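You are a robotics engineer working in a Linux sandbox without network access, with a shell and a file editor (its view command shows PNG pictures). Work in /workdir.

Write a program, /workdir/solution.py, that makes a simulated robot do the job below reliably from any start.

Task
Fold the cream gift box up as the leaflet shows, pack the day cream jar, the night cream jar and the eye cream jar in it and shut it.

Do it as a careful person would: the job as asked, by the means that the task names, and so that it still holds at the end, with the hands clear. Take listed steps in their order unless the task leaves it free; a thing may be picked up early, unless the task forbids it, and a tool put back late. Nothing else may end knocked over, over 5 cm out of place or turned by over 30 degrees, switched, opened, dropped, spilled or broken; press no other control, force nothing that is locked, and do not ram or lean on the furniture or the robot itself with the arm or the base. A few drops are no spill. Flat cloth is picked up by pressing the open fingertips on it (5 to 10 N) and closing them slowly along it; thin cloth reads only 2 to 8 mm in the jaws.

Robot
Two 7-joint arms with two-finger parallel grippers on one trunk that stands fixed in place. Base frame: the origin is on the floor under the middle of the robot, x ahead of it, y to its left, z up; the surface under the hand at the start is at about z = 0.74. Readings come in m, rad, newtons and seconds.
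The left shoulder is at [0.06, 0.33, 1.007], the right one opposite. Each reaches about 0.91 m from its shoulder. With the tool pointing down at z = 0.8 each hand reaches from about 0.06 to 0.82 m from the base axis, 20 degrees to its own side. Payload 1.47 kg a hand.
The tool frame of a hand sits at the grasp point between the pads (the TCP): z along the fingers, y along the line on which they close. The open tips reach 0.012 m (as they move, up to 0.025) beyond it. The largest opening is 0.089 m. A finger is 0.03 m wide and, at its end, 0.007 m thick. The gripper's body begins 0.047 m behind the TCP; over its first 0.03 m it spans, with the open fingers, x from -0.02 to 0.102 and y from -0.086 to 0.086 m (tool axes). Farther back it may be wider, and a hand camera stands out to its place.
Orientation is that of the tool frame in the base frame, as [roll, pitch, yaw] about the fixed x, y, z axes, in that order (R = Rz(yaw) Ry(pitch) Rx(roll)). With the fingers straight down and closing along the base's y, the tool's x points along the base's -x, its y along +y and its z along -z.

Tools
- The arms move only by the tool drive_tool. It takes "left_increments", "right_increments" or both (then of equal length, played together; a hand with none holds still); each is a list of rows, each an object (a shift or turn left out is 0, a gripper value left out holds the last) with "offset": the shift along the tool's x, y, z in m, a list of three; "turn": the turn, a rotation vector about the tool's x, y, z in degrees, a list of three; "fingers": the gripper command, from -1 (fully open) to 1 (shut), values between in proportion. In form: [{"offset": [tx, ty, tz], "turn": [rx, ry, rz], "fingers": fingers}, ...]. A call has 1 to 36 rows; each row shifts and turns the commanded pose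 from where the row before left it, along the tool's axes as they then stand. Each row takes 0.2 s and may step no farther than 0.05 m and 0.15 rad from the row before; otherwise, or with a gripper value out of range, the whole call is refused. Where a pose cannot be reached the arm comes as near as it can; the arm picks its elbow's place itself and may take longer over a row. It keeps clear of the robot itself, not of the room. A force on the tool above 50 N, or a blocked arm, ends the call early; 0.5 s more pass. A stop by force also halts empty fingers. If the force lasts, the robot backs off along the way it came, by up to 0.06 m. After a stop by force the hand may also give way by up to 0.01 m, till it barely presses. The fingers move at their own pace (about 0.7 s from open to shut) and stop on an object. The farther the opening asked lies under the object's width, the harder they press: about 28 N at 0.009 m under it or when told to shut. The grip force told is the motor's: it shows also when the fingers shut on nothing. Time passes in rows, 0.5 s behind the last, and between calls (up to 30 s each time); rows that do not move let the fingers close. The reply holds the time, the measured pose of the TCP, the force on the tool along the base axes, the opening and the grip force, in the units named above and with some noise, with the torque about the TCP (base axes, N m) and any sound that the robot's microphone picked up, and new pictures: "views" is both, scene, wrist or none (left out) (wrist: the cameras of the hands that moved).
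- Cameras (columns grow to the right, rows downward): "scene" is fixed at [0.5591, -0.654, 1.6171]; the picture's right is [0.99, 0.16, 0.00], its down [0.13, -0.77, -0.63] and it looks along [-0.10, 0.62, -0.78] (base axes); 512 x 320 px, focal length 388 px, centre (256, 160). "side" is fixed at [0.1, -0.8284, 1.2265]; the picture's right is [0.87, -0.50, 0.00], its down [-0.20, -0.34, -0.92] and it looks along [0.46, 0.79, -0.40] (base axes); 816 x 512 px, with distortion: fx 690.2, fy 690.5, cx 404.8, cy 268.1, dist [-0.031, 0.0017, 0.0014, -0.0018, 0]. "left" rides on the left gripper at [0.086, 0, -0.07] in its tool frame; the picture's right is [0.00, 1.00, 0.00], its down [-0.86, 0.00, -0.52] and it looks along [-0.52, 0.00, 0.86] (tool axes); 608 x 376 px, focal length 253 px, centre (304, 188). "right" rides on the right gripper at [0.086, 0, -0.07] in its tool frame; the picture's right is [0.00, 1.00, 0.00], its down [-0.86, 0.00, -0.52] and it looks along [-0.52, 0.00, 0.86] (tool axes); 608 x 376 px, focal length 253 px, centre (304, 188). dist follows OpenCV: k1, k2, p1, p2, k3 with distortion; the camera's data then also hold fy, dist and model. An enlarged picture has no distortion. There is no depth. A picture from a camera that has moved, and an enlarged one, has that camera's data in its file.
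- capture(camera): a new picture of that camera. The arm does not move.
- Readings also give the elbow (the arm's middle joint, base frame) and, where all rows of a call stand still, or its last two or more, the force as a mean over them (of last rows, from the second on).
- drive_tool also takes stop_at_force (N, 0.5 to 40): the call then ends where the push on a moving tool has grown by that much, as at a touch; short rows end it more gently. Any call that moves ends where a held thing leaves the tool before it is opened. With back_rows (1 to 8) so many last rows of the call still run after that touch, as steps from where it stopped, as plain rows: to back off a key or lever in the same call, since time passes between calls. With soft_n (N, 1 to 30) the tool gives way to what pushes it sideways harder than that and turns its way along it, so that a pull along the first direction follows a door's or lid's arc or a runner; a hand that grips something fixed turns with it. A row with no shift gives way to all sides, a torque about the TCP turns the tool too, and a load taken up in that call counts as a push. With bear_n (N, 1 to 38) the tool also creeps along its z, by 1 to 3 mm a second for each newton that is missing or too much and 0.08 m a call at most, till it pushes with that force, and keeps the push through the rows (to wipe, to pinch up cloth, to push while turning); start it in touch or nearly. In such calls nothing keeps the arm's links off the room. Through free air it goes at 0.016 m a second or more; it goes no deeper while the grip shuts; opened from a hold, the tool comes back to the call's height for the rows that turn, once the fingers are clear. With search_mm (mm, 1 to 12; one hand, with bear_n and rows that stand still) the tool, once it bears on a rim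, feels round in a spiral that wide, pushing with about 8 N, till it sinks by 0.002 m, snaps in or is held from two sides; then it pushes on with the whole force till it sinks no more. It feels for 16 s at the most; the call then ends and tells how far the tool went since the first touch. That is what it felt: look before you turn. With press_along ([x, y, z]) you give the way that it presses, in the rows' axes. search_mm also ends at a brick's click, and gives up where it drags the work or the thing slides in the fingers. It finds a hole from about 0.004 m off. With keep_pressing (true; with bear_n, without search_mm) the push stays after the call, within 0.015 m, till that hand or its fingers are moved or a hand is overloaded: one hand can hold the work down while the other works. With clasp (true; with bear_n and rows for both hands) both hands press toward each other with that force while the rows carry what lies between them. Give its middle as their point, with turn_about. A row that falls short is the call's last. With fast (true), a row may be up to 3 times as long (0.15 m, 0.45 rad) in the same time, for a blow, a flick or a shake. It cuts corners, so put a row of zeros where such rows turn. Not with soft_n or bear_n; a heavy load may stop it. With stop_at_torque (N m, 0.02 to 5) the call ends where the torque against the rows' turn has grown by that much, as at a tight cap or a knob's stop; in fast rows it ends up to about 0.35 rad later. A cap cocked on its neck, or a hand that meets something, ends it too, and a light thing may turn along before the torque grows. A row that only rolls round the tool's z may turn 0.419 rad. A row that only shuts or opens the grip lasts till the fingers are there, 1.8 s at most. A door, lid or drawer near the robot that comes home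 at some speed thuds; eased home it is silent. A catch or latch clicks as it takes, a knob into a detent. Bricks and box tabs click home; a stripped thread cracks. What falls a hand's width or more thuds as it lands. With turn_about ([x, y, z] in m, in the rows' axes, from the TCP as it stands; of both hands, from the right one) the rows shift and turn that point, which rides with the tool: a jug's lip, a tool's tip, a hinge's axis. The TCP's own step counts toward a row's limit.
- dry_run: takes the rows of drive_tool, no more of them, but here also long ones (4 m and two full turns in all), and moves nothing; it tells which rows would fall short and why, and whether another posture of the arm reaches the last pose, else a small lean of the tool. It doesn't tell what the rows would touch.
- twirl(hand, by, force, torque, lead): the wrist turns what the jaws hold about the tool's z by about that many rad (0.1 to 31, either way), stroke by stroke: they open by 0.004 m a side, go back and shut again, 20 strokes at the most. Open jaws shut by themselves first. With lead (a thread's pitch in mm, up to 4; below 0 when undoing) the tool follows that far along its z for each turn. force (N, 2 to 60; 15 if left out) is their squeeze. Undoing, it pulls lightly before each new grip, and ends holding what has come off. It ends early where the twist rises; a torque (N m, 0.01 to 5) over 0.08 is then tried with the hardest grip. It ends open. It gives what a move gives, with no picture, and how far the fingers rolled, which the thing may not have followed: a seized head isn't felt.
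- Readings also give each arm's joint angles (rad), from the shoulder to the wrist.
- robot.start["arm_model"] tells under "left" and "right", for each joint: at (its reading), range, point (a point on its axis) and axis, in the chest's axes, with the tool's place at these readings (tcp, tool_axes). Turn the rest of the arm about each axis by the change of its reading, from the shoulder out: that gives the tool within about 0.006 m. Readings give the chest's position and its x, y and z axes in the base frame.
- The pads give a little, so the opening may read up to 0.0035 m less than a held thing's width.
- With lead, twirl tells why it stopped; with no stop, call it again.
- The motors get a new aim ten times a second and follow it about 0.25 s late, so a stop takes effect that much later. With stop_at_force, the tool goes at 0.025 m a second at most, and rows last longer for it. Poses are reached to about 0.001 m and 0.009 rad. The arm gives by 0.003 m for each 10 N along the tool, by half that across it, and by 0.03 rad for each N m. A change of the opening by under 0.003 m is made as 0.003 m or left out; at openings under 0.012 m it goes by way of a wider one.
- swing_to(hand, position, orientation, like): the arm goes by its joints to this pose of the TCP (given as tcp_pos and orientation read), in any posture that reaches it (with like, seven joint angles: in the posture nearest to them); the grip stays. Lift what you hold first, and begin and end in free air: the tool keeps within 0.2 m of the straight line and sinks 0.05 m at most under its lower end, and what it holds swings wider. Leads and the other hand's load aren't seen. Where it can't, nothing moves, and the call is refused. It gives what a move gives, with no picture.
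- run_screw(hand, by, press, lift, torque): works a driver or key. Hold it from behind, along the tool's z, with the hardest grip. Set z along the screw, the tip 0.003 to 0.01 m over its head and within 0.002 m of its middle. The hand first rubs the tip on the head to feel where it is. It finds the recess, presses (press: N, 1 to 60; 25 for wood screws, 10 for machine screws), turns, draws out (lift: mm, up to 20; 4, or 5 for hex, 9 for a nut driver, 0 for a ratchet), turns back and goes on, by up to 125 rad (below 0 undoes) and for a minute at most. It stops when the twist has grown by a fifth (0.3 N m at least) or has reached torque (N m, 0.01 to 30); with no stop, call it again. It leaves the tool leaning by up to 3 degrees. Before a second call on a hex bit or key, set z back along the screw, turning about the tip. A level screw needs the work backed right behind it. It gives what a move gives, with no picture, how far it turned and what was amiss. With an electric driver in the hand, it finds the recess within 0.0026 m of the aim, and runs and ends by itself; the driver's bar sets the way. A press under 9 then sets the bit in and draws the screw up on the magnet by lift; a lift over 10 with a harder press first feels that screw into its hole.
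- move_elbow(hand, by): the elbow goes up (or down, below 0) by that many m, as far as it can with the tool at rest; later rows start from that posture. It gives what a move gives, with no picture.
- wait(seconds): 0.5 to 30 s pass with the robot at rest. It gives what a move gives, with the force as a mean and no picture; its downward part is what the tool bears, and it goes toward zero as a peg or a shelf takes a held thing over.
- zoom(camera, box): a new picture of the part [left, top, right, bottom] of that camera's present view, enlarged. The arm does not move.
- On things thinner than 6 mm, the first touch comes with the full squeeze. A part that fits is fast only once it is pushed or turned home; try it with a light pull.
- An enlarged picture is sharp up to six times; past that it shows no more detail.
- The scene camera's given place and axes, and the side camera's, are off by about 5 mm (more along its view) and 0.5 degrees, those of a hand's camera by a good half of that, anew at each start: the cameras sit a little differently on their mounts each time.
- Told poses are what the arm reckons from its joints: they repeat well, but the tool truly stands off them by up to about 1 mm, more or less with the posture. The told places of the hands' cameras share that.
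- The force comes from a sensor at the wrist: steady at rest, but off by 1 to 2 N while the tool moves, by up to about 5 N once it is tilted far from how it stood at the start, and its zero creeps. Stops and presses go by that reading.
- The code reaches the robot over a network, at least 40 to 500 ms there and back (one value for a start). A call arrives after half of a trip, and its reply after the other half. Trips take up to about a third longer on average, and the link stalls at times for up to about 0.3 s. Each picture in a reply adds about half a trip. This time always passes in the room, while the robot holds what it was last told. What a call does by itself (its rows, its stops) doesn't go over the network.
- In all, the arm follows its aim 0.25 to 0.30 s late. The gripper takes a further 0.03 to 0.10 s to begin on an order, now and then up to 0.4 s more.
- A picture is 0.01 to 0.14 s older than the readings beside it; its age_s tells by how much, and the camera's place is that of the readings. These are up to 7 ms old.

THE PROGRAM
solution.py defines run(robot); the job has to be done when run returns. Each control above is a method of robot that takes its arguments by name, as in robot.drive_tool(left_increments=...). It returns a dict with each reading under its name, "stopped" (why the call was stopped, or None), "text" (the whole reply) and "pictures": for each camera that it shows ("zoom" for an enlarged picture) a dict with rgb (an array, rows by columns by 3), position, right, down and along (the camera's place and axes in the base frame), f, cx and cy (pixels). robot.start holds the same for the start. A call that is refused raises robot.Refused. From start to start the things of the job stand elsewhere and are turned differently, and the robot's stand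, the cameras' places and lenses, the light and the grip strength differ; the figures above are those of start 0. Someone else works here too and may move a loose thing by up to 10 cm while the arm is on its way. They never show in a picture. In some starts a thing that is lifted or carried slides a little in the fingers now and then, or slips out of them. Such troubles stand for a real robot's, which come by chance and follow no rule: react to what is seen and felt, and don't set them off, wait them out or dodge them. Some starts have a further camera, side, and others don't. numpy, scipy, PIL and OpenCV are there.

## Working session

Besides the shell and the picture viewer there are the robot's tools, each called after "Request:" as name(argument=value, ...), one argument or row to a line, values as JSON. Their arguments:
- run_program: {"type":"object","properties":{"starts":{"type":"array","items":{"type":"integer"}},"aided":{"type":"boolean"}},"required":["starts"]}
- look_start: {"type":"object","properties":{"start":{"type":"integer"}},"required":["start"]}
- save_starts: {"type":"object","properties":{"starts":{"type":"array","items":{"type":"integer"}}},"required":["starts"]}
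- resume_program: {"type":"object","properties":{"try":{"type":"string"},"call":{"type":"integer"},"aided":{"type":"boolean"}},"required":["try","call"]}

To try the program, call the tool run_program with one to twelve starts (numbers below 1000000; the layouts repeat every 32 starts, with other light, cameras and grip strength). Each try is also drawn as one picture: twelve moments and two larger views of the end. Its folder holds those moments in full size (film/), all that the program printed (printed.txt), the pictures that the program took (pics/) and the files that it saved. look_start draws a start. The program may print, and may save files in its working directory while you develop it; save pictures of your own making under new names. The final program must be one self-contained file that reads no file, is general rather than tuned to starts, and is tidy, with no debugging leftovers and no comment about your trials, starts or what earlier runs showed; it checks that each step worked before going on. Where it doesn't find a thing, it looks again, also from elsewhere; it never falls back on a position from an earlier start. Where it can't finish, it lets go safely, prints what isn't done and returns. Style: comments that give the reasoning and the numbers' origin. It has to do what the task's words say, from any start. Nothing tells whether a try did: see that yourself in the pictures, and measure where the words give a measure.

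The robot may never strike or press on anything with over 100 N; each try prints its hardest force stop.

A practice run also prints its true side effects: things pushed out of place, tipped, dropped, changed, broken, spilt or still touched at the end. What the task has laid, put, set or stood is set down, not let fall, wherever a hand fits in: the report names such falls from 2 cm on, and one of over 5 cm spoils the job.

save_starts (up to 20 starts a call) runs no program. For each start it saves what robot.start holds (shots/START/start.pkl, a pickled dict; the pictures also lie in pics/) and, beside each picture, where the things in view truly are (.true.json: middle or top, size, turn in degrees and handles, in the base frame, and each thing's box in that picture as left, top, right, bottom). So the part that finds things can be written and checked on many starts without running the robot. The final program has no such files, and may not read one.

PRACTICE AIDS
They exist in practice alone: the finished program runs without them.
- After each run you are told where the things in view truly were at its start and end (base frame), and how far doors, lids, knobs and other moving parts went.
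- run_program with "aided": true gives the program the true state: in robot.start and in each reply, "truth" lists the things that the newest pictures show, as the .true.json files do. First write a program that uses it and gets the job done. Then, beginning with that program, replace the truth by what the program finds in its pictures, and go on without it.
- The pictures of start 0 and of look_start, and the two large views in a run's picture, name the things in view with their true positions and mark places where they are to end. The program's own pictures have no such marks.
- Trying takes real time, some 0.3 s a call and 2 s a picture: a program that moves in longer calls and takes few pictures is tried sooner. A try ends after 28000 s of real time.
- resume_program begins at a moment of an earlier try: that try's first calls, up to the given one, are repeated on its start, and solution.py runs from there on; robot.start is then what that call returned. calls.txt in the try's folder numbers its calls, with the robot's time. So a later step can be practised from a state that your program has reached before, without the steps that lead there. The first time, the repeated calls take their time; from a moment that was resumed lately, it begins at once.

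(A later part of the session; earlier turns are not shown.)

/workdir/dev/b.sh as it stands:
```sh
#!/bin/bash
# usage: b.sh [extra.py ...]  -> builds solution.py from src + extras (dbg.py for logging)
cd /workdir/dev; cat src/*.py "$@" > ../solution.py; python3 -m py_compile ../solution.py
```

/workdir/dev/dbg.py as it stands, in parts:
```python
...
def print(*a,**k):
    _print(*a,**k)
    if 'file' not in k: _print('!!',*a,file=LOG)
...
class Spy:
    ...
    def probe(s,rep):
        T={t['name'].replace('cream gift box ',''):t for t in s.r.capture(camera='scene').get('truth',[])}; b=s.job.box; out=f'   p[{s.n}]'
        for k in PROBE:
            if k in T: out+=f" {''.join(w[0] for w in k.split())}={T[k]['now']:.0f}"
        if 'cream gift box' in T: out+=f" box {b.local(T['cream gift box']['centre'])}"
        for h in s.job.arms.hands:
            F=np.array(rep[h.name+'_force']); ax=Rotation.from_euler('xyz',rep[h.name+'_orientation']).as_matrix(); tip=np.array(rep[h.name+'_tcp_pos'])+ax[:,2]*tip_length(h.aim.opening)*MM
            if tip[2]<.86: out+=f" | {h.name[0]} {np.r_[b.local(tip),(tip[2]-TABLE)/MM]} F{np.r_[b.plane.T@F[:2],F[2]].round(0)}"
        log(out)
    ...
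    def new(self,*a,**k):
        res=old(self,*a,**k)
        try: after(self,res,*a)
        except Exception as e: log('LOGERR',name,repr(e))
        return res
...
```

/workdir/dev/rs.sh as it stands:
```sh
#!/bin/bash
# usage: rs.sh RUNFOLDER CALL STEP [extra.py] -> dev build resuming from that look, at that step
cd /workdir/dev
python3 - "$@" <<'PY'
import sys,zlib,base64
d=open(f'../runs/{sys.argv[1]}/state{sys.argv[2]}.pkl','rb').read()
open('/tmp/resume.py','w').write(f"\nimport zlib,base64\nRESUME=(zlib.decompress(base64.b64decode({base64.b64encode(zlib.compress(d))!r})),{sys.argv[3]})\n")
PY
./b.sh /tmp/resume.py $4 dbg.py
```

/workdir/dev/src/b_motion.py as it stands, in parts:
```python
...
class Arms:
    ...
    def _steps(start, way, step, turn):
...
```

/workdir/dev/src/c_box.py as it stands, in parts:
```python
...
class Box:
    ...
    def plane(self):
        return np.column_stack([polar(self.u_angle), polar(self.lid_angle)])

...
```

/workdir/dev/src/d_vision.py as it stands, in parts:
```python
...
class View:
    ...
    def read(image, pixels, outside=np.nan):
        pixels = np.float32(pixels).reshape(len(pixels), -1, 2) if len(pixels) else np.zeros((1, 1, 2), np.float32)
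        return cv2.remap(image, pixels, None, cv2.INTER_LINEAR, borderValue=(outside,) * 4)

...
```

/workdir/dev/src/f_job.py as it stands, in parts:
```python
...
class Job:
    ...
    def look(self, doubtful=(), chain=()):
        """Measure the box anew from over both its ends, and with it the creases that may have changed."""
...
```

```bash
cd /workdir/runs; sed -n '/== 5/,$p' 036_start2/log.txt | cut -c1-230; echo; sed -n '/== 13/,$p' 036_start4/log.txt | cut -c1-200; grep keys 036_start4/log.txt
```

```text
== 5 fold in the back ears
[255] t=441 look at [518.2  39.6] -90.4 agree 1.00 err [-0.1  0.4] 0.1 fbe=86(88) nbe=92(94)
== 6 fold up the front wall
  [265] picked eye w=42.0 head 0.0 [-0.6 -0.6]
  [266] moved eye cream jar [0.596, -0.265, 0.752] [0.621, -0.29, 0.77] -145.0 1
  [268] STOP stopped in row 5 (right hand): the force on the tool changed by as much as was asked; the commanded pose now lies on the row's line, as far along as the tool got
  [280] picked night w=42.0 head 0.0 [-0.1 -1.6]
  [281] moved night cream jar [0.43, -0.257, 0.752] [0.43, -0.38, 0.769] -106.0 0
  [283] STOP stopped in row 5 (right hand): the force on the tool changed by as much as was asked; the commanded pose now lies on the row's line, as far along as the tool got
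  [298] moved cream gift box [0.518, 0.04, 0.742] [0.485, -0.044, 0.742] 165.0 0
  shoved to [485. -45.] -104.99999999999999
!! Starting this step anew: the box has been moved
[313] t=525 look at [485.  -44.9] -104.9 agree 1.00 err [0.1 0.4] 0.2
  [326] moved cream gift box [0.485, -0.045, 0.741] [0.516, 0.04, 0.742] 180.0 0
[332] t=555 look at [515.9  39.9] -90.2 agree 1.00 err [0.  0.4] -0.1
  [346] off 2.4
[357] t=598 look at [516.1  40. ] -90.2 agree 1.00 err [0.3 0.3] -0.1 front=42(42) rim=19(18)
== 7 roll the front wall over the ears
  [375] STOP stopped in row 6 (left hand): the held thing left the tool; the commanded pose is now the measured one
  [376] STOP stopped in row 4 (left hand): the held thing left the tool; the commanded pose is now the measured one
[387] t=660 look at [516.3  40.3] -90.1 agree 0.99 err [0.4 0.4] -0.2 front=49(47) rim=57(72) inner=42(26) fs=84(89) ffe=86(90)
[417] t=724 look at [516.9  39.4] -90.3 agree 0.99 err [0.3 0.3] 0.2 front=52(49) rim=57(64) inner=51(44)
[447] t=791 look at [517.6  39.9] -90.8 agree 0.99 err [0.7 0.4] 0.1 rim=57(68) inner=52(40)
[477] t=858 look at [518.  40.] -90.9 agree 0.99 err [0.1 0.4] 0.1 inner=57(46)
  [494] STOP stopped in row 14 (left hand): the held thing left the tool; the commanded pose is now the measured one
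[507] t=926 look at [518.8  39.8] -91.0 agree 0.98 err [0.2 0.5] -0.3 inner=57(42)
  [532] STOP stopped in row 3 (left hand): the force on the tool passed its limit at 50 N (the readings are from after the stop); the commanded pose is now the measured one
!! Starting this step anew: stopped in row 3 (left hand): the force on the tool passed its limit at 50 N (the readings are from after the stop); the commanded pose is now the measured one
[539] t=995 look at [519.3  38.7] -91.0 agree 1.00 err [0.4 0.7] -0.1 rim=56(64) inner=59(50)
!! Stopped, because it wouldn't come right. Not done: roll the front wall over the ears; seat its tabs; fold up the back wall; fold the far lid wing; fold the near lid wing; fold the lid flap; set the tray down; pack the day cream

== 13 set the tray down
  [507] moved cream gift box [0.508, 0.021, 0.782] [0.507, 0.039, 0.743] 180.0 1
[514] t=980 look at [506.8  40. ] -90.3 agree 1.00 err [-0.2 -1. ] -0.3 back=45(44) tilt=0(0)
== 14 pack the day cream jar
  [524] picked day w=42.0 head 0.0 [ 0.1 -0.2]
  [525] moved day cream jar [0.512, 0.379, 0.752] [0.457, 0.037, 0.803] -145.0 0
  [527] moved day cream jar [0.457, 0.038, 0.803] [0.457, 0.037, 0.755] -145.0 0
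  [527] STOP stopped in row 11 (left hand): the force on the tool changed by as much as was asked; the commanded pose now lies on the row's line, as far along as the tool got
[534] t=1012 look at [506.9  40. ] -90.3 agree 1.00 err [-0.1 -1. ] -0.3
== 15 pack the night cream jar
  [547] moved cream gift box [0.507, 0.039, 0.742] [0.474, 0.13, 0.742] 170.0 0
  [547] moved day cream jar [0.457, 0.037, 0.755] [0.425, 0.136, 0.755] -155.0 0
  shoved to [475. 130.] -100.0
  [559] picked night w=42.0 head 0.0 [ 1.  -0.6]
  [560] moved cream gift box [0.474, 0.13, 0.741] [0.445, 0.135, 0.741] 157.0 0
  [560] moved day cream jar [0.425, 0.137, 0.755] [0.4, 0.151, 0.755] -167.0 0
  [560] moved night cream jar [0.674, -0.35, 0.752] [0.507, 0.037, 0.804] 55.0 0
  [562] STOP stopped in row 3 (right hand): the force on the tool changed by as much as was asked; the commanded pose now lies on the row's line, as far along as the tool got
  [565] STOP stopped in row 4 (right hand): the force on the tool changed by as much as was asked; the commanded pose now lies on the row's line, as far along as the tool got
  [568] STOP stopped in row 3 (right hand): the force on the tool changed by as much as was asked; the commanded pose now lies on the row's line, as far along as the tool got
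  [570] moved night cream jar [0.499, 0.038, 0.804] [0.519, 0.038, 0.804] 55.0 0
  [571] STOP stopped in row 4 (right hand): the force on the tool changed by as much as was asked; the commanded pose now lies on the row's line, as far along as the tool got
  [573] STOP stopped in row 1 (right hand): the force on the tool changed by as much as was asked; the commanded pose now lies on the row's line, as far along as the tool got
!! Starting this step anew: there is no room to set the jar down
  [574] moved night cream jar [0.519, 0.038, 0.796] [0.567, 0.011, 0.752] 70.0 180
[580] t=1083 look at [442.2 137.6] -115.0 agree 1.00 err [ 0.7 -1.3] -0.0
  [608] picked night w=42.0 head 0.0 [ 3.9 -1.4]
  [609] moved night cream jar [0.567, 0.011, 0.752] [0.662, -0.194, 0.77] 70.0 180
  [611] STOP stopped in row 5 (right hand): the force on the tool changed by as much as was asked; the commanded pose now lies on the row's line, as far along as the tool got
[618] t=1139 look at [442.1 137.6] -115.1 agree 1.00 err [ 0.6 -1.3] -0.1
  [631] moved cream gift box [0.441, 0.138, 0.742] [0.504, 0.04, 0.742] 180.0 0
  [631] moved day cream jar [0.397, 0.155, 0.755] [0.457, 0.037, 0.755] -144.0 0
[638] t=1176 look at [504.   41.1] -90.4 agree 1.00 err [-0.  -0.8] -0.4 rim=84(82)
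  [645] moved night cream jar [0.655, -0.197, 0.752] [0.614, -0.214, 0.752] 71.0 180
  [646] moved night cream jar [0.614, -0.214, 0.752] [0.587, -0.225, 0.752] 68.0 180
  [666] picked night w=42.0 head 0.0 [ 3.6 -0.4]
  [667] moved night cream jar [0.587, -0.226, 0.752] [0.5, 0.038, 0.804] 67.0 180
  [669] moved night cream jar [0.501, 0.039, 0.804] [0.501, 0.04, 0.755] 68.0 180
  [669] STOP stopped in row 11 (right hand): the force on the tool changed by as much as was asked; the commanded pose now lies on the row's line, as far along as the tool got
[676] t=1232 look at [504.   41.2] -90.4 agree 1.00 err [-0.  -0.8] -0.4
== 16 pack the eye cream jar
  [686] picked eye w=41.6 head 0.0 [ 0.8 -0.3]
  [687] moved eye cream jar [0.51, -0.346, 0.752] [0.526, -0.331, 0.752] 66.0 0
  [687] STOP stopped in row 7 (right hand): the held thing left the tool; the commanded pose is now the measured one
!! Starting this step anew: stopped in row 7 (right hand): the held thing left the tool; the commanded pose is now the measured one
[693] t=1256 look at [503.9  41.1] -90.4 agree 1.00 err [-0.1 -0.8] -0.4
  [703] picked eye w=41.6 head 0.0 [0.7 0.1]
  [704] moved eye cream jar [0.526, -0.332, 0.752] [0.554, 0.038, 0.803] 65.0 0
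  [706] moved eye cream jar [0.555, 0.038, 0.803] [0.555, 0.039, 0.755] 65.0 0
  [706] STOP stopped in row 11 (right hand): the force on the tool changed by as much as was asked; the commanded pose now lies on the row's line, as far along as the tool got
[713] t=1290 look at [503.8  41.2] -90.4 agree 1.00 err [-0.2 -0.9] -0.4
== 17 shut the lid
  [726] moved cream gift box [0.504, 0.041, 0.741] [0.536, -0.02, 0.742] 180.0 0
  [726] moved day cream jar [0.457, 0.038, 0.755] [0.489, -0.024, 0.755] -144.0 0
  [726] moved night cream jar [0.501, 0.04, 0.755] [0.533, -0.021, 0.755] 68.0 180
  [726] moved eye cream jar [0.555, 0.039, 0.755] [0.588, -0.022, 0.755] 65.0 0
  shoved to [535. -20.] -90.0
!! Starting this step anew: the box has been moved
[741] t=1334 look at [535.8 -18.8] -90.2 agree 1.00 err [-0.3 -0.9] -0.3 inner=94(97)
  shut? False (np.float64(69.5), np.float32(0.054161526))
!! Starting this step anew: the night cream jar isn't to be seen standing on the bench
[772] t=1384 look at [536.  -18.8] -90.1 agree 1.00 err [-0.1 -0.9] -0.3
  shut? False (np.float64(74.0), np.float32(0.04794059))
!! Starting this step anew: the night cream jar isn't to be seen standing on the bench
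[803] t=1429 look at [535.8 -18.8] -90.2 agree 1.00 err [-0.3 -0.9] -0.3
  shut? False (np.float64(97.5), np.float32(0.06505602))
[828] t=1478 look at [536.3 -20.9] -90.7 agree 1.00 err [-0.3  1.2] -0.2 back=87(90) lid=93(90) flap=86(88) fbe=89(86)
  shut? True (np.float64(91.5), np.float32(0.9404221))
!! The box is folded, packed and shut.
  capture keys ['stopped']
```

```bash
cd /workdir/runs; sed -n '/== 6/,$p' 036_start7/log.txt | grep -v "moved.*jar" | cut -c1-200
```

```text
== 6 fold up the front wall
  [239] picked day w=41.5 head 0.0 [ 1.6 -0.5]
  [242] STOP stopped in row 5 (left hand): the force on the tool changed by as much as was asked; the commanded pose now lies on the row's line, as far along as the tool got
  [257] moved cream gift box [0.523, -0.038, 0.741] [0.491, 0.045, 0.742] -15.0 0
  shoved to [490.  45.] 75.0
!! Starting this step anew: the box has been moved
[272] t=462 look at [489.6  45.5] 74.8 agree 1.00 err [-0.8  0.2] -0.1 ns=80(80)
  [285] moved cream gift box [0.491, 0.046, 0.742] [0.521, -0.039, 0.742] 0.0 0
[291] t=493 look at [520.2 -38.5] 90.1 agree 1.00 err [-0.9  0.8] -0.0
  [305] off 3.5
[316] t=535 look at [521.2 -39.1] 90.2 agree 1.00 err [-0.8  1.3] 0.2 front=43(42) rim=17(18)
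== 7 roll the front wall over the ears
  [333] STOP stopped in row 14 (right hand): the held thing left the tool; the commanded pose is now the measured one
  [340] TEXT heard: click, click
[346] t=596 look at [522. -42.] 90.3 agree 1.00 err [-1.1 -0.7] 0.2 front=89(92) rim=81(82) inner=98(97) fs=89(89) ffe=90(90)
== 8 seat its tabs
== 9 fold up the back wall
  [359] moved cream gift box [0.523, -0.042, 0.742] [0.522, 0.017, 0.798] 0.0 91
  [361] moved cream gift box [0.522, 0.017, 0.798] [0.522, -0.019, 0.785] 1.0 51
[368] t=645 look at [521.3 -39.4] 90.6 agree 1.00 err [-0.4  1.2] 0.4 tilt=48(48)
== 10 fold the far lid wing
  [378] picked day w=41.5 head 0.0 [ 1.7 -0.6]
  [381] STOP stopped in row 5 (left hand): the force on the tool changed by as much as was asked; the commanded pose now lies on the row's line, as far along as the tool got
  [396] moved cream gift box [0.522, -0.02, 0.783] [0.555, 0.059, 0.784] 15.0 48
  shoved to [560.  40.] 105.0
!! Starting this step anew: the box has been moved
[412] t=711 look at [560.2  40.8] 105.2 agree 1.00 err [0.2 0.7] 0.2 ns=89(89)
  [425] moved cream gift box [0.555, 0.061, 0.783] [0.52, -0.02, 0.783] 0.0 47
[432] t=743 look at [519.7 -37.1] 90.2 agree 1.00 err [-1.3  1.4] 0.2 rim=83(82) inner=96(97)
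  [446] off 1.6
[456] t=798 look at [519.9 -36.8] 90.2 agree 0.99 err [-1.2  1.8] 0.2 fw=91(94)
== 11 fold the near lid wing
  [470] off -1.1
[480] t=851 look at [520.8 -37.2] 90.1 agree 0.99 err [-1.2  1.4] 0.1 nw=90(90)
== 12 fold the lid flap
  [494] off 0.1
[506] t=896 look at [521.7 -37.6] 90.1 agree 0.99 err [-0.7  0.3] 0.3 flap=72(68) tilt=46(46)
== 13 set the tray down
  [519] moved cream gift box [0.523, -0.019, 0.782] [0.522, -0.038, 0.742] 0.0 0
[526] t=925 look at [520.3 -39.3] 90.0 agree 0.99 err [-0.7 -1.3] -0.0 back=45(44) tilt=0(0)
== 14 pack the day cream jar
  [536] picked day w=41.3 head 0.0 [1.9 0.1]
  [539] STOP stopped in row 11 (left hand): the force on the tool changed by as much as was asked; the commanded pose now lies on the row's line, as far along as the tool got
[546] t=959 look at [520.3 -39.2] 90.1 agree 0.99 err [-0.7 -1.2] 0.1
== 15 pack the night cream jar
  [559] moved cream gift box [0.522, -0.038, 0.742] [0.491, -0.129, 0.742] -10.0 0
  shoved to [ 490. -130.] 80.0
  [571] picked night w=42.0 head 0.0 [-0.4  0.4]
  [574] STOP stopped in row 5 (right hand): the force on the tool changed by as much as was asked; the commanded pose now lies on the row's line, as far along as the tool got
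[581] t=1012 look at [ 490.3 -131.4] 80.2 agree 0.98 err [-0.5 -2.3] 0.0
  [594] moved cream gift box [0.491, -0.131, 0.741] [0.519, -0.04, 0.742] 0.0 0
[601] t=1050 look at [518.2 -42. ] 90.0 agree 0.99 err [-0.8 -1.3] -0.0
  [611] picked night w=42.0 head 0.0 [-1.2  0.9]
  [614] STOP stopped in row 11 (right hand): the force on the tool changed by as much as was asked; the commanded pose now lies on the row's line, as far along as the tool got
[621] t=1078 look at [518.3 -42. ] 90.0 agree 0.99 err [-0.7 -1.3] 0.0
== 16 pack the eye cream jar
  [631] picked eye w=42.0 head 0.0 [-1.2 -0.2]
  [634] STOP stopped in row 11 (right hand): the force on the tool changed by as much as was asked; the commanded pose now lies on the row's line, as far along as the tool got
[641] t=1108 look at [518.4 -42. ] 90.0 agree 0.99 err [-0.6 -1.3] 0.0
== 17 shut the lid
  [654] moved cream gift box [0.519, -0.041, 0.741] [0.551, 0.021, 0.742] 0.0 0
  shoved to [550.  20.] 90.0
!! Starting this step anew: the box has been moved
[669] t=1148 look at [550.3  19.5] 89.6 agree 0.99 err [-0.9 -1.2] -0.3 rim=85(82) inner=94(97)
  shut? False (np.float64(68.0), np.float32(0.09784647))
  [682] moved cream gift box [0.551, 0.02, 0.742] [0.522, -0.04, 0.742] 0.0 0
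[689] t=1182 look at [520.9 -40.8] 90.0 agree 0.99 err [-1.1 -1.2] -0.0
  shut? False (np.float64(70.0), np.float32(0.070628494))
  [706] STOP stopped in row 5 (left hand): the force on the tool changed by as much as was asked; the commanded pose now lies on the row's line, as far along as the tool got
!! Starting this step anew: the lid has come down on a wall
[713] t=1224 look at [520.9 -35.2] 90.4 agree 1.00 err [-1.4 -1.2] -0.1 back=50(52) lid=38(36) flap=72(74)
  shut? False (np.float64(62.0), np.float32(0.22890617))
  [730] STOP stopped in row 5 (left hand): the force on the tool changed by as much as was asked; the commanded pose now lies on the row's line, as far along as the tool got
!! Starting this step anew: the lid has come down on a wall
[737] t=1266 look at [521.5 -30. ] 90.4 agree 0.88 err [-1.5 -1.3] 0.4 rim=89(82) inner=90(97) back=51(56) lid=42(36)
  shut? False (np.float64(82.0), np.float32(0.18912679))
  [754] STOP stopped in row 5 (left hand): the force on the tool changed by as much as was asked; the commanded pose now lies on the row's line, as far along as the tool got
!! Starting this step anew: the lid has come down on a wall
[761] t=1306 look at [521.  -25.5] 90.7 agree 0.81 err [-1.4 -1.4] 0.2
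  shut? False (np.float64(83.5), np.float32(0.15359792))
  [778] STOP stopped in row 5 (left hand): the force on the tool changed by as much as was asked; the commanded pose now lies on the row's line, as far along as the tool got
!! Starting this step anew: the lid has come down on a wall
[785] t=1352 look at [521.4 -19.7] 91.0 agree 0.87 err [-1.3 -1.3] 0.5 rim=91(82) inner=88(97)
  shut? False (np.float64(87.5), np.float32(0.2034161))
!! Stopped, because it wouldn't come right. Not done: shut the lid.
```

```bash
cd /workdir/runs; grep -n "moved\|picked" 036_start4/log.txt | head -20 | cut -c1-150; sed -n '639,648p' 036_start4/calls.txt | cut -c1-200; ls 036_start7/pics | tail -12; ls 036_start2/pics | sed -n '60,90p' | tr '\n' ' '
```

```text
6:  [24] picked eye w=41.6 head 0.0 [0.6 0.9]
7:  [25] moved eye cream jar [0.475, -0.137, 0.752] [0.444, -0.286, 0.771] 67.0 0
10:  [47] moved cream gift box [0.504, 0.132, 0.742] [0.505, 0.04, 0.742] -180.0 0
16:  [90] moved cream gift box [0.505, 0.039, 0.742] [0.551, 0.11, 0.742] -170.0 0
18:!! Starting this step anew: the box has been moved
20:  [118] moved cream gift box [0.55, 0.109, 0.742] [0.505, 0.04, 0.742] -180.0 0
29:  [208] picked eye w=41.6 head 0.0 [0.8 0.5]
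30:  [209] moved eye cream jar [0.445, -0.286, 0.752] [0.51, -0.346, 0.77] 67.0 0
32:  [226] moved cream gift box [0.507, 0.04, 0.742] [0.474, -0.045, 0.742] 165.0 0
34:!! Starting this step anew: the box has been moved
36:  [254] moved cream gift box [0.474, -0.046, 0.742] [0.505, 0.04, 0.742] -180.0 0
46:  [347] moved cream gift box [0.506, 0.04, 0.742] [0.505, -0.019, 0.799] -180.0 91
47:  [349] moved cream gift box [0.505, -0.019, 0.798] [0.506, 0.018, 0.786] -180.0 51
50:  [366] picked night w=42.0 head 0.0 [ 1.1 -1.4]
51:  [367] moved night cream jar [0.637, -0.218, 0.752] [0.674, -0.35, 0.77] 55.0 0
53:  [384] moved cream gift box [0.505, 0.019, 0.784] [0.551, -0.058, 0.784] -165.0 47
55:!! Starting this step anew: the box has been moved
57:  [413] moved cream gift box [0.55, -0.058, 0.782] [0.505, 0.022, 0.783] -180.0 46
68:  [507] moved cream gift box [0.508, 0.021, 0.782] [0.507, 0.039, 0.743] 180.0 1
71:  [524] picked day w=42.0 head 0.0 [ 0.1 -0.2]
639 1180.9 s drive_tool
640 1182.7 s drive_tool
641 1183.6 s drive_tool
642 1184.8 s drive_tool
643 1185.0 s capture
644 1186.5 s drive_tool
645 1186.7 s capture
646 1188.5 s drive_tool
647 1191.1 s drive_tool
648 1192.8 s drive_tool
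819_left.json
819_left.png
820_right.json
820_right.png
826_right.json
826_right.png
827_left.json
827_left.png
844_left.json
844_left.png
845_right.json
845_right.png
144_right.png 149_left.json 149_left.png 152_left.json 152_left.png 167_left.json 167_left.png 168_right.json 168_right.png 183_right.json 183_right.png 184_left.json 184_left.png 191_left.json 191_left.png 192_right.json 192_right.png 199_left.json 199_left.png 200_right.json 200_right.png 212_left.json 212_left.png 213_right.json 213_right.png 219_right.json 219_right.png 220_left.json 220_left.png 239_left.json 239_left.png 
```

```bash
cd /workdir/runs; ls 036_start2/pics | grep png | tr '\n' ' ' | cut -c400-900; echo; ls 036_start7/pics | grep png | tail -22 | tr '\n' ' '; grep -n "capture" 036_start2/calls.txt | tail -22 | tr '\n' ' '; ls 036_start7/film
```

```text
ght.png 149_left.png 152_left.png 167_left.png 168_right.png 183_right.png 184_left.png 191_left.png 192_right.png 199_left.png 200_right.png 212_left.png 213_right.png 219_right.png 220_left.png 239_left.png 240_right.png 247_right.png 248_left.png 266_left.png 267_right.png 274_left.png 275_right.png 293_left.png 294_right.png 300_right.png 302_right.png 315_right.png 318_right.png 332_left.png 333_right.png 347_right.png 348_left.png 355_left.png 356_right.png 362_left.png 363_right.png 375_le

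719_left.png 724_left.png 726_right.png 735_left.png 745_left.png 746_right.png 752_right.png 753_left.png 770_left.png 771_right.png 777_right.png 778_left.png 794_left.png 795_right.png 802_right.png 803_left.png 819_left.png 820_right.png 826_right.png 827_left.png 844_left.png 845_right.png 386:386 660.2 s capture 387:387 660.5 s capture 393:393 672.4 s capture 394:394 672.7 s capture 416:416 724.7 s capture 417:417 725.0 s capture 423:423 738.0 s capture 424:424 738.2 s capture 446:446 791.5 s capture 447:447 791.8 s capture 453:453 804.0 s capture 454:454 804.3 s capture 476:476 858.1 s capture 477:477 858.4 s capture 483:483 870.6 s capture 484:484 870.9 s capture 506:506 926.1 s capture 507:507 926.4 s capture 513:513 940.3 s capture 514:514 940.6 s capture 538:538 995.4 s capture 539:539 995.7 s capture 00_0s.png
01_43s.png
02_93s.png
03_137s.png
04_205s.png
05_336s.png
06_462s.png
07_710s.png
08_837s.png
09_983s.png
10_1210s.png
11_1353s.png
```

```bash
cd /workdir/runs; python3 - <<'EOF'
from PIL import Image
import glob
def last(d,n):
    f=sorted(glob.glob(d+'/pics/*.png'),key=lambda s:int(s.split('/')[-1].split('_')[0])); return f[n]
fs=[last('036_start7',-14),last('036_start7',-13),last('036_start2',-2),last('036_start2',-1)]
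print(fs)
im=Image.new('RGB',(1216,752))
for i,f in enumerate(fs): im.paste(Image.open(f),(608*(i%2),376*(i//2)))
im.save('/tmp/a.png')
EOF
```

```text
['036_start7/pics/770_left.png', '036_start7/pics/771_right.png', '036_start2/pics/593_left.png', '036_start2/pics/594_right.png']
```

View /tmp/a.png

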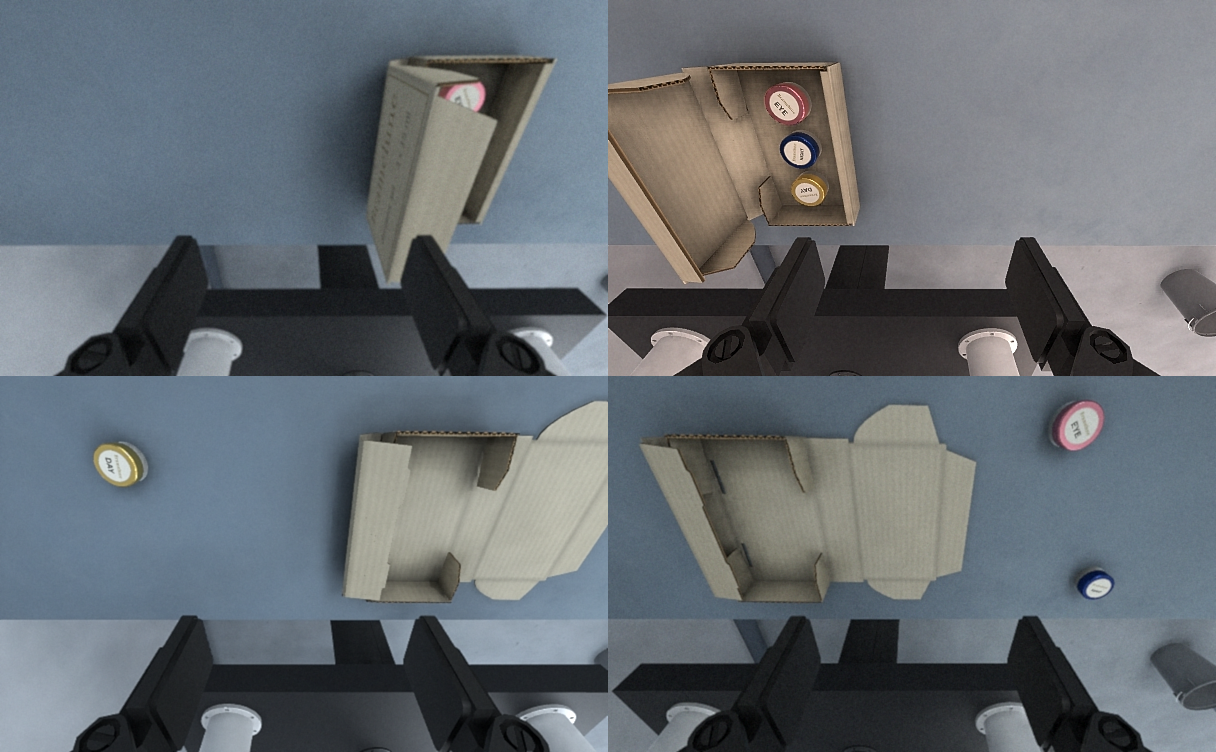

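```bash
cd /workdir/dev; cat > probe_roll.py <<'EOF'

PROBE=['front wall','wall top','inner wall','left side','right side','left front ear','right front ear']
_mv=Arms.move
def _split(self,ways,step=40.,turn=8.,carrying=False,**o):
    if len(ways)==1 and not o and FINE[0]:
        (h,w),=ways.items(); P=self._steps(h.aim,w,step,turn)
        for i in range(0,len(P),4): _mv(self,{h:P[i:i+4]},step,turn,carrying)
        return False
    return _mv(self,ways,step,turn,carrying,**o)
Arms.move=_split
FINE=[False]
_rf=Job.roll_front
_hold=Job.hold
def _h(self,*a,**k): _hold(self,*a,**k); FINE[0]=True
Job.hold=_h
_rel=Job.release
def _r(self,*a): FINE[0]=False; _rel(self,*a)
Job.release=_r
def _once(self):
    _rf(self); self.look(['front'],['front','rim','inner']); raise SystemExit
def _steps1(self):
    for i in range(7): yield 'x',None
    def go():
        _rf(self); self.look(['front'],['front','rim','inner'])
    yield 'roll',go
Job.steps=_steps1
EOF
./rs.sh 036_start2 357 7 probe_roll.py; sed -n '353,358p' ../runs/036_start2/calls.txt
```

```text
353 595.0 s drive_tool
354 596.9 s drive_tool
355 597.8 s drive_tool
356 598.0 s capture
357 598.2 s capture
358 601.7 s drive_tool
```

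Request:
resume_program(
  try="036_start2",
  call=355,
  aided=true,
)

```text
start 2: the program ran to its end; ended at 682 s after 88 calls; force stops 0; side effects: none; picture: runs/037_start2/film.png
truly, at the start (base frame, m): cream gift box middle [0.524, 0.054, 0.741], turned -120.0 degrees; day cream jar middle [0.545, 0.281, 0.752], turned 172.0 degrees; cream gift box inside top [0.525, 0.053, 0.743], turned -120.0 degrees; night cream jar middle [0.403, -0.204, 0.752], turned -106.0 degrees; eye cream jar middle [0.614, -0.222, 0.752], turned -151.0 degrees; cream gift box wall top middle [0.435, 0.106, 0.741], turned to -0.0 degrees (shut 90.0, open 0.0); cream gift box inner wall middle [0.414, 0.118, 0.741], turned to 0.0 degrees (shut 90.0, open 0.0); cream gift box front wall middle [0.456, 0.093, 0.741], turned to -0.0 degrees (shut 90.0, open 0.0); cream gift box left front ear middle [0.512, 0.192, 0.741], turned to -0.0 degrees (shut 90.0, open 0.0); cream gift box left side middle [0.581, 0.151, 0.741], turned to 0.0 degrees (shut 90.0, open 0.0); cream gift box right front ear middle [0.397, -0.003, 0.741], turned to -0.0 degrees (shut 90.0, open 0.0); cream gift box right side middle [0.467, -0.044, 0.741], turned to 0.0 degrees (shut 90.0, open 0.0); cream gift box back wall middle [0.591, 0.014, 0.741], turned to -0.0 degrees (shut 90.0, open 0.0); cream gift box left back ear middle [0.648, 0.112, 0.741], turned to 0.0 degrees (shut 90.0, open 0.0); cream gift box right back ear middle [0.534, -0.083, 0.741], turned to 0.0 degrees (shut 90.0, open 0.0); cream gift box lid middle [0.654, -0.023, 0.741], turned to -0.0 degrees (shut 90.0, open 0.0)
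truly, at the end (base frame, m): cream gift box middle [0.516, 0.041, 0.741], turned -180.0 degrees; day cream jar middle [0.584, 0.364, 0.752], turned 171.0 degrees; cream gift box inside top [0.516, 0.039, 0.743], turned -180.0 degrees; night cream jar middle [0.43, -0.379, 0.752], turned -106.0 degrees; eye cream jar middle [0.621, -0.29, 0.752], turned -145.0 degrees; cream gift box wall top middle [0.516, 0.095, 0.785], turned to 79.4 degrees (shut 90.0, open 0.0); cream gift box front wall middle [0.516, 0.098, 0.763], turned to 89.4 degrees (shut 90.0, open 0.0); cream gift box inner wall middle [0.516, 0.091, 0.765], turned to 99.5 degrees (shut 90.0, open 0.0); cream gift box left front ear middle [0.581, 0.094, 0.764], turned to 89.5 degrees (shut 90.0, open 0.0); cream gift box lid middle [0.516, -0.11, 0.742], turned to -0.0 degrees (shut 90.0, open 0.0); cream gift box lid flap middle [0.516, -0.179, 0.742], turned to -0.0 degrees (shut 90.0, open 0.0); cream gift box right front ear middle [0.451, 0.094, 0.764], turned to 89.5 degrees (shut 90.0, open 0.0); cream gift box left back ear middle [0.584, -0.014, 0.764], turned to 85.3 degrees (shut 90.0, open 0.0); cream gift box left lid wing middle [0.619, -0.113, 0.742], turned to 0.0 degrees (shut 90.0, open 0.0); cream gift box back wall middle [0.516, -0.037, 0.742], turned to 0.0 degrees (shut 90.0, open 0.0); cream gift box left side middle [0.608, 0.041, 0.763], turned to 88.5 degrees (shut 90.0, open 0.0)
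truly, parts that move: cream gift box wall top turns from 90 (shut) to 0 (open) degrees: -0 at the start, -0 to 97.7 on the way, 79.4 at the end; cream gift box inner wall turns from 90 (shut) to 0 (open) degrees: 0 at the start, -1.4 to 108.4 on the way, 99.5 at the end; cream gift box front wall turns from 90 (shut) to 0 (open) degrees: -0 at the start, -0 to 92.1 on the way, 89.4 at the end; cream gift box left front ear turns from 90 (shut) to 0 (open) degrees: -0 at the start, -10.9 to 168.4 on the way, 89.5 at the end; cream gift box left side turns from 90 (shut) to 0 (open) degrees: 0 at the start, 0 to 139.6 on the way, 88.5 at the end; cream gift box right front ear turns from 90 (shut) to 0 (open) degrees: -0 at the start, -20.1 to 171.8 on the way, 89.5 at the end; cream gift box right side turns from 90 (shut) to 0 (open) degrees: 0 at the start, 0 to 143.1 on the way, 88.5 at the end; cream gift box back wall turns from 90 (shut) to 0 (open) degrees: -0 at the start, -0 to 1 on the way, 0 at the end
The box is folded, packed and shut. Its tabs weren't heard to click home.
```

```bash
cd /workdir/runs; cat 037_start2/log.txt | sed 's/ | r \[[^]]*\]/ | r/' | cut -c1-190 | tail -48; sed -n '364,386p' 036_start2/calls.txt | tr '\n' ' '
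```

```text
== 7 roll
   p[358] fw=42 wt=19 iw=1 ls=79 lfe=86 rfe=88 box [-0.1 -0. ]
   p[359] fw=42 wt=19 iw=1 lfe=86 rfe=88 box [-0.1 -0. ]
   p[360] fw=42 wt=19 iw=1 ls=79 rs=80 lfe=86 rfe=88 box [-0.1 -0. ]
   p[361] fw=42 wt=19 iw=1 ls=79 rs=80 lfe=86 rfe=88 box [-0.1 -0. ] | l [   0.4 -149.   109.8] F[-0. -0. -0.] | r F[-0.  0. -0.]
   p[365] fw=42 wt=19 iw=1 ls=79 rs=80 lfe=86 rfe=88 box [-0.1 -0. ] | l [   0.5 -149.1  110.1] F[ 0. -1. -0.] | r F[0. 0. 0.]
   p[366] fw=41 wt=19 iw=1 ls=79 rs=80 lfe=86 rfe=88 box [ 1.9 -2. ] | l [   0.1 -149.1  110.3] F[ 0. -0. -0.] | r F[-1.  3. 26.]
   p[367] fw=41 wt=19 iw=1 ls=79 rs=80 lfe=86 rfe=88 box [ 1.9 -2. ] | l [  -0.6 -149.3   50.4] F[ 0. -0. -0.] | r F[-1.  3. 26.]
   p[368] fw=42 wt=19 iw=1 ls=79 rs=80 lfe=86 rfe=88 box [ 1.9 -2. ] | l [  -0.3 -122.7   54. ] F[ 0. -1. -0.] | r F[-1.  3. 25.]
   p[369] fw=60 wt=20 iw=2 ls=79 rs=80 lfe=86 rfe=88 box [ 1.9 -2. ] | l [ -0.6 -97.9  60.5] F[ 0. -2. -1.] | r F[-2.  3. 26.]
   p[370] fw=73 wt=23 iw=2 ls=79 rs=80 lfe=86 rfe=88 box [ 1.9 -2. ] | l [  0.2 -76.6  72.3] F[-0. -1.  0.] | r F[-1.  3. 26.]
   p[371] fw=79 wt=24 iw=3 ls=79 rs=80 lfe=87 rfe=88 box [ 1.9 -2. ] | l [  0.2 -63.   83.1] F[ 0. -2. -1.] | r F[-1.  3. 26.]
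   p[372] fw=87 wt=28 iw=4 ls=79 rs=80 lfe=90 rfe=89 box [ 1.9 -2. ] | l [  0.5 -46.3  80.6] F[-0. -2.  1.] | r F[-1.  3. 26.]
   p[373] fw=92 wt=36 iw=8 ls=79 rs=79 lfe=97 rfe=98 box [ 1.9 -2. ] | l [  0.6 -33.7  73.1] F[-0. -2.  2.] | r F[-1.  3. 25.]
   p[374] fw=92 wt=44 iw=16 ls=79 rs=79 lfe=100 rfe=100 box [ 1.9 -2. ] | l [  0.6 -26.5  64.7] F[-1. -1.  6.] | r F[-1.  3. 26.]
   p[375] fw=91 wt=51 iw=29 ls=81 rs=81 lfe=98 rfe=98 box [ 1.9 -2. ] | l [  1.2 -24.7  54.2] F[-1.  2.  6.] | r F[-1.  3. 26.]
   p[376] fw=86 wt=77 iw=29 ls=87 rs=87 lfe=91 rfe=91 box [ 1.9 -2. ] | l [  1.2 -26.6  43.2] F[-0.  1.  5.] | r F[-1.  3. 25.]
   p[377] fw=87 wt=93 iw=27 ls=89 rs=89 lfe=89 rfe=89 box [ 1.9 -2. ] | l [  1.  -27.9  35.8] F[-0.  2.  5.] | r F[-1.  2. 26.]
   p[379] fw=78 wt=72 iw=16 ls=84 rs=86 lfe=88 rfe=88 box [ 1.9 -2. ] | l [  0.1 -27.3  57.2] F[-0. -1.  0.] | r F[-1.  2. 25.]
   p[380] fw=51 wt=55 iw=13 ls=84 rs=86 lfe=86 rfe=88 box [ 1.9 -2. ] | l [ -0.5 -70.6  87.9] F[ 0. -0. -0.] | r F[-1.  3. 26.]
   p[381] fw=51 wt=55 iw=13 ls=84 rs=86 lfe=86 rfe=88 box [ 1.9 -2. ] | l [ -0.2 -95.9  95.2] F[ 0. -0. -0.] | r F[-1.  2. 25.]
   p[382] fw=51 wt=55 iw=13 ls=84 rs=86 lfe=86 rfe=88 box [ 1.9 -2. ] | l [   0.3 -115.    52.2] F[ 0. -1. -1.] | r F[-1.  2. 26.]
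   p[383] fw=54 wt=57 iw=13 ls=84 rs=86 lfe=86 rfe=88 box [ 1.9 -2. ] | l [  0.6 -87.6  52.3] F[ 0. -1. -0.] | r F[-1.  2. 25.]
   p[384] fw=72 wt=61 iw=13 ls=84 rs=86 lfe=86 rfe=88 box [ 1.9 -2. ] | l [  0.7 -58.9  52.7] F[ 0. -2. -0.] | r F[-1.  2. 25.]
   p[385] fw=84 wt=55 iw=13 ls=83 rs=86 lfe=89 rfe=89 box [ 1.9 -2. ] | l [  0.5 -46.4  53. ] F[ 1. -3.  0.] | r F[-0.  2. 25.]
   p[386] fw=86 wt=66 iw=15 ls=84 rs=86 lfe=92 rfe=89 box [ 1.9 -2. ] | l [  0.8 -42.2  43.8] F[-0. -2.  1.] | r F[-0.  2. 25.]
   p[387] fw=87 wt=79 iw=19 ls=87 rs=87 lfe=94 rfe=92 box [ 1.9 -2. ] | l [  0.6 -41.4  34.5] F[ 1. -1.  2.] | r F[-1.  2. 25.]
   p[388] fw=88 wt=95 iw=22 ls=90 rs=90 lfe=91 rfe=91 box [ 1.9 -2. ] | l [  0.7 -41.8  25.7] F[ 1. -0.  3.] | r F[-1.  2. 25.]
   p[389] fw=88 wt=98 iw=27 ls=90 rs=90 lfe=90 rfe=90 box [ 1.9 -2. ] | l [  1.  -43.3  23.7] F[-0. -0.  4.] | r F[-1.  2. 25.]
  [390] STOP stopped in row 4 (left hand): the held thing left the tool; the commanded pose is now the measured one
   p[390] fw=88 wt=98 iw=41 ls=90 rs=90 lfe=90 rfe=90 box [ 1.9 -2. ] | l [  1.4 -43.4  14.9] F[2. 1. 1.] | r F[-1.  2. 26.]
   p[391] fw=88 wt=98 iw=44 ls=90 rs=90 lfe=90 rfe=90 box [ 1.9 -2. ] | l [  0.5 -43.5   7.5] F[1. 0. 3.] | r F[-0.  2. 25.]
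   p[392] fw=88 wt=97 iw=58 ls=90 rs=90 lfe=90 rfe=90 box [ 1.9 -2. ] | l [ -0.2 -47.8   3.8] F[2. 2. 0.] | r F[-0.  2. 25.]
   p[393] fw=88 wt=83 iw=82 ls=89 rs=89 lfe=90 rfe=90 box [ 1.9 -2. ] | l [ -0.5 -50.7   4.6] F[1. 3. 0.] | r F[ 1.  1. 25.]
   p[394] fw=90 wt=72 iw=108 ls=88 rs=88 lfe=90 rfe=90 box [ 1.9 -3. ] | l [ -0.4 -56.2   5.2] F[0. 1. 0.] | r F[ 1.  0. 24.]
   p[395] fw=89 wt=78 iw=101 ls=88 rs=88 lfe=90 rfe=90 box [ 1.9 -3. ] | l [  0.4 -52.8   5.7] F[ 0. -0.  0.] | r F[ 0.  0. 24.]
   p[396] fw=89 wt=79 iw=100 ls=88 rs=88 lfe=90 rfe=90 box [ 1.9 -3. ] | l [  0.1 -41.6  80. ] F[-0. -0.  0.] | r F[ 0.  0. 25.]
   p[397] fw=89 wt=79 iw=100 ls=88 rs=88 lfe=90 rfe=90 box [ 1.9 -3. ] | l [ -0.2 -41.9 109.9] F[-0. -0. -0.] | r F[ 1. -0. 24.]
   p[398] fw=89 wt=79 iw=100 ls=88 rs=88 lfe=90 rfe=90 box [-0.1 -1. ] | l [  0.5 -41.6 109.8] F[ 0. -0.  0.] | r F[ 0. -1.  2.]
   p[399] fw=89 wt=79 iw=100 ls=88 rs=88 lfe=90 rfe=90 box [-0.1 -1. ] | l [  0.3 -41.4 109.4] F[-0. -0.  0.] | r F[-0. -0. -0.]
   p[400] fw=89 wt=79 iw=100 lfe=90 rfe=90 box [-0.1 -1. ]
   p[401] fw=89 wt=79 iw=100 ls=88 lfe=90 rfe=90 box [-0.1 -1. ]
   p[402] fw=89 wt=79 iw=100 ls=88 lfe=90 rfe=90 box [-0.1 -1. ]
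[404] t=681 look at [516.   41.5] -90.0 agree 1.00 err [-0.1 -0.5] 0.0 front=89(90) rim=79(82) inner=100(97) fs=88(89) ffe=90(90) fbe=85(88) nfe=90(90)
!! The box is folded, packed and shut. Its tabs weren't heard to click home.
364 607.4 s capture 365 609.4 s drive_tool 366 612.1 s drive_tool 367 613.2 s drive_tool 368 616.9 s drive_tool 369 622.2 s drive_tool 370 630.9 s wait 371 633.4 s drive_tool 372 634.9 s drive_tool 373 637.6 s drive_tool 374 641.4 s drive_tool 375 643.4 s drive_tool 376 645.1 s drive_tool 377 646.6 s drive_tool 378 648.6 s drive_tool 379 650.1 s drive_tool 380 652.6 s drive_tool 381 654.3 s drive_tool 382 655.6 s drive_tool 383 657.5 s drive_tool 384 659.2 s drive_tool 385 660.1 s drive_tool 386 660.2 s capture 
```

```bash
cd /workdir/dev; sed -i 's/FINE\[0\]=True/FINE[0]=SPLIT/; s/^FINE=\[False\]/FINE=[False]; SPLIT=False/' probe_roll.py; python3 - <<'EOF'
p='dbg.py'; s=open(p).read()
s=s.replace('''F{np.r_[b.plane.T@F[:2],F[2]].round(0)}"''','''F{np.r_[b.plane.T@F[:2],F[2]].round(0)} w{rep[h.name+'_width']*1000:.0f}"''')
open(p,'w').write(s)
EOF
./rs.sh 036_start2 357 7 probe_roll.py
```

```text
(no output)
```

Request:
resume_program(
  try="036_start2",
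  call=355,
  aided=true,
)

```text
start 2: the program ran to its end; ended at 664 s after 54 calls; force stops 0; side effects: none; picture: runs/038_start2/film.png
truly, at the start (base frame, m): cream gift box middle [0.524, 0.054, 0.741], turned -120.0 degrees; day cream jar middle [0.545, 0.281, 0.752], turned 172.0 degrees; cream gift box inside top [0.525, 0.053, 0.743], turned -120.0 degrees; night cream jar middle [0.403, -0.204, 0.752], turned -106.0 degrees; eye cream jar middle [0.614, -0.222, 0.752], turned -151.0 degrees; cream gift box wall top middle [0.435, 0.106, 0.741], turned to -0.0 degrees (shut 90.0, open 0.0); cream gift box inner wall middle [0.414, 0.118, 0.741], turned to 0.0 degrees (shut 90.0, open 0.0); cream gift box front wall middle [0.456, 0.093, 0.741], turned to -0.0 degrees (shut 90.0, open 0.0); cream gift box left front ear middle [0.512, 0.192, 0.741], turned to -0.0 degrees (shut 90.0, open 0.0); cream gift box left side middle [0.581, 0.151, 0.741], turned to 0.0 degrees (shut 90.0, open 0.0); cream gift box right front ear middle [0.397, -0.003, 0.741], turned to -0.0 degrees (shut 90.0, open 0.0); cream gift box right side middle [0.467, -0.044, 0.741], turned to 0.0 degrees (shut 90.0, open 0.0); cream gift box back wall middle [0.591, 0.014, 0.741], turned to -0.0 degrees (shut 90.0, open 0.0); cream gift box left back ear middle [0.648, 0.112, 0.741], turned to 0.0 degrees (shut 90.0, open 0.0); cream gift box right back ear middle [0.534, -0.083, 0.741], turned to 0.0 degrees (shut 90.0, open 0.0); cream gift box lid middle [0.654, -0.023, 0.741], turned to -0.0 degrees (shut 90.0, open 0.0)
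truly, at the end (base frame, m): cream gift box middle [0.516, 0.041, 0.741], turned -180.0 degrees; day cream jar middle [0.584, 0.364, 0.752], turned 171.0 degrees; cream gift box inside top [0.516, 0.039, 0.743], turned -180.0 degrees; night cream jar middle [0.43, -0.379, 0.752], turned -106.0 degrees; eye cream jar middle [0.621, -0.29, 0.752], turned -145.0 degrees; cream gift box wall top middle [0.516, 0.095, 0.785], turned to 79.8 degrees (shut 90.0, open 0.0); cream gift box front wall middle [0.516, 0.098, 0.763], turned to 89.4 degrees (shut 90.0, open 0.0); cream gift box inner wall middle [0.516, 0.091, 0.765], turned to 99.1 degrees (shut 90.0, open 0.0); cream gift box left front ear middle [0.581, 0.095, 0.764], turned to 89.5 degrees (shut 90.0, open 0.0); cream gift box lid middle [0.516, -0.11, 0.742], turned to -0.0 degrees (shut 90.0, open 0.0); cream gift box lid flap middle [0.517, -0.179, 0.742], turned to -0.0 degrees (shut 90.0, open 0.0); cream gift box left back ear middle [0.584, -0.014, 0.764], turned to 85.3 degrees (shut 90.0, open 0.0); cream gift box right front ear middle [0.451, 0.094, 0.764], turned to 89.5 degrees (shut 90.0, open 0.0); cream gift box left lid wing middle [0.619, -0.112, 0.742], turned to 0.0 degrees (shut 90.0, open 0.0); cream gift box back wall middle [0.516, -0.037, 0.742], turned to 0.0 degrees (shut 90.0, open 0.0); cream gift box left side middle [0.608, 0.041, 0.763], turned to 88.5 degrees (shut 90.0, open 0.0)
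truly, parts that move: cream gift box wall top turns from 90 (shut) to 0 (open) degrees: -0 at the start, -0 to 97.7 on the way, 79.8 at the end; cream gift box inner wall turns from 90 (shut) to 0 (open) degrees: 0 at the start, 0 to 108.3 on the way, 99.1 at the end; cream gift box front wall turns from 90 (shut) to 0 (open) degrees: -0 at the start, -0 to 89.9 on the way, 89.4 at the end; cream gift box left front ear turns from 90 (shut) to 0 (open) degrees: -0 at the start, -0 to 90 on the way, 89.5 at the end; cream gift box left side turns from 90 (shut) to 0 (open) degrees: 0 at the start, 0 to 90.2 on the way, 88.5 at the end; cream gift box right front ear turns from 90 (shut) to 0 (open) degrees: -0 at the start, -0 to 90 on the way, 89.5 at the end; cream gift box right side turns from 90 (shut) to 0 (open) degrees: 0 at the start, 0 to 90.2 on the way, 88.7 at the end; cream gift box back wall turns from 90 (shut) to 0 (open) degrees: -0 at the start, -0 to 0.6 on the way, 0 at the end
The box is folded, packed and shut. Its tabs weren't heard to click home.
```

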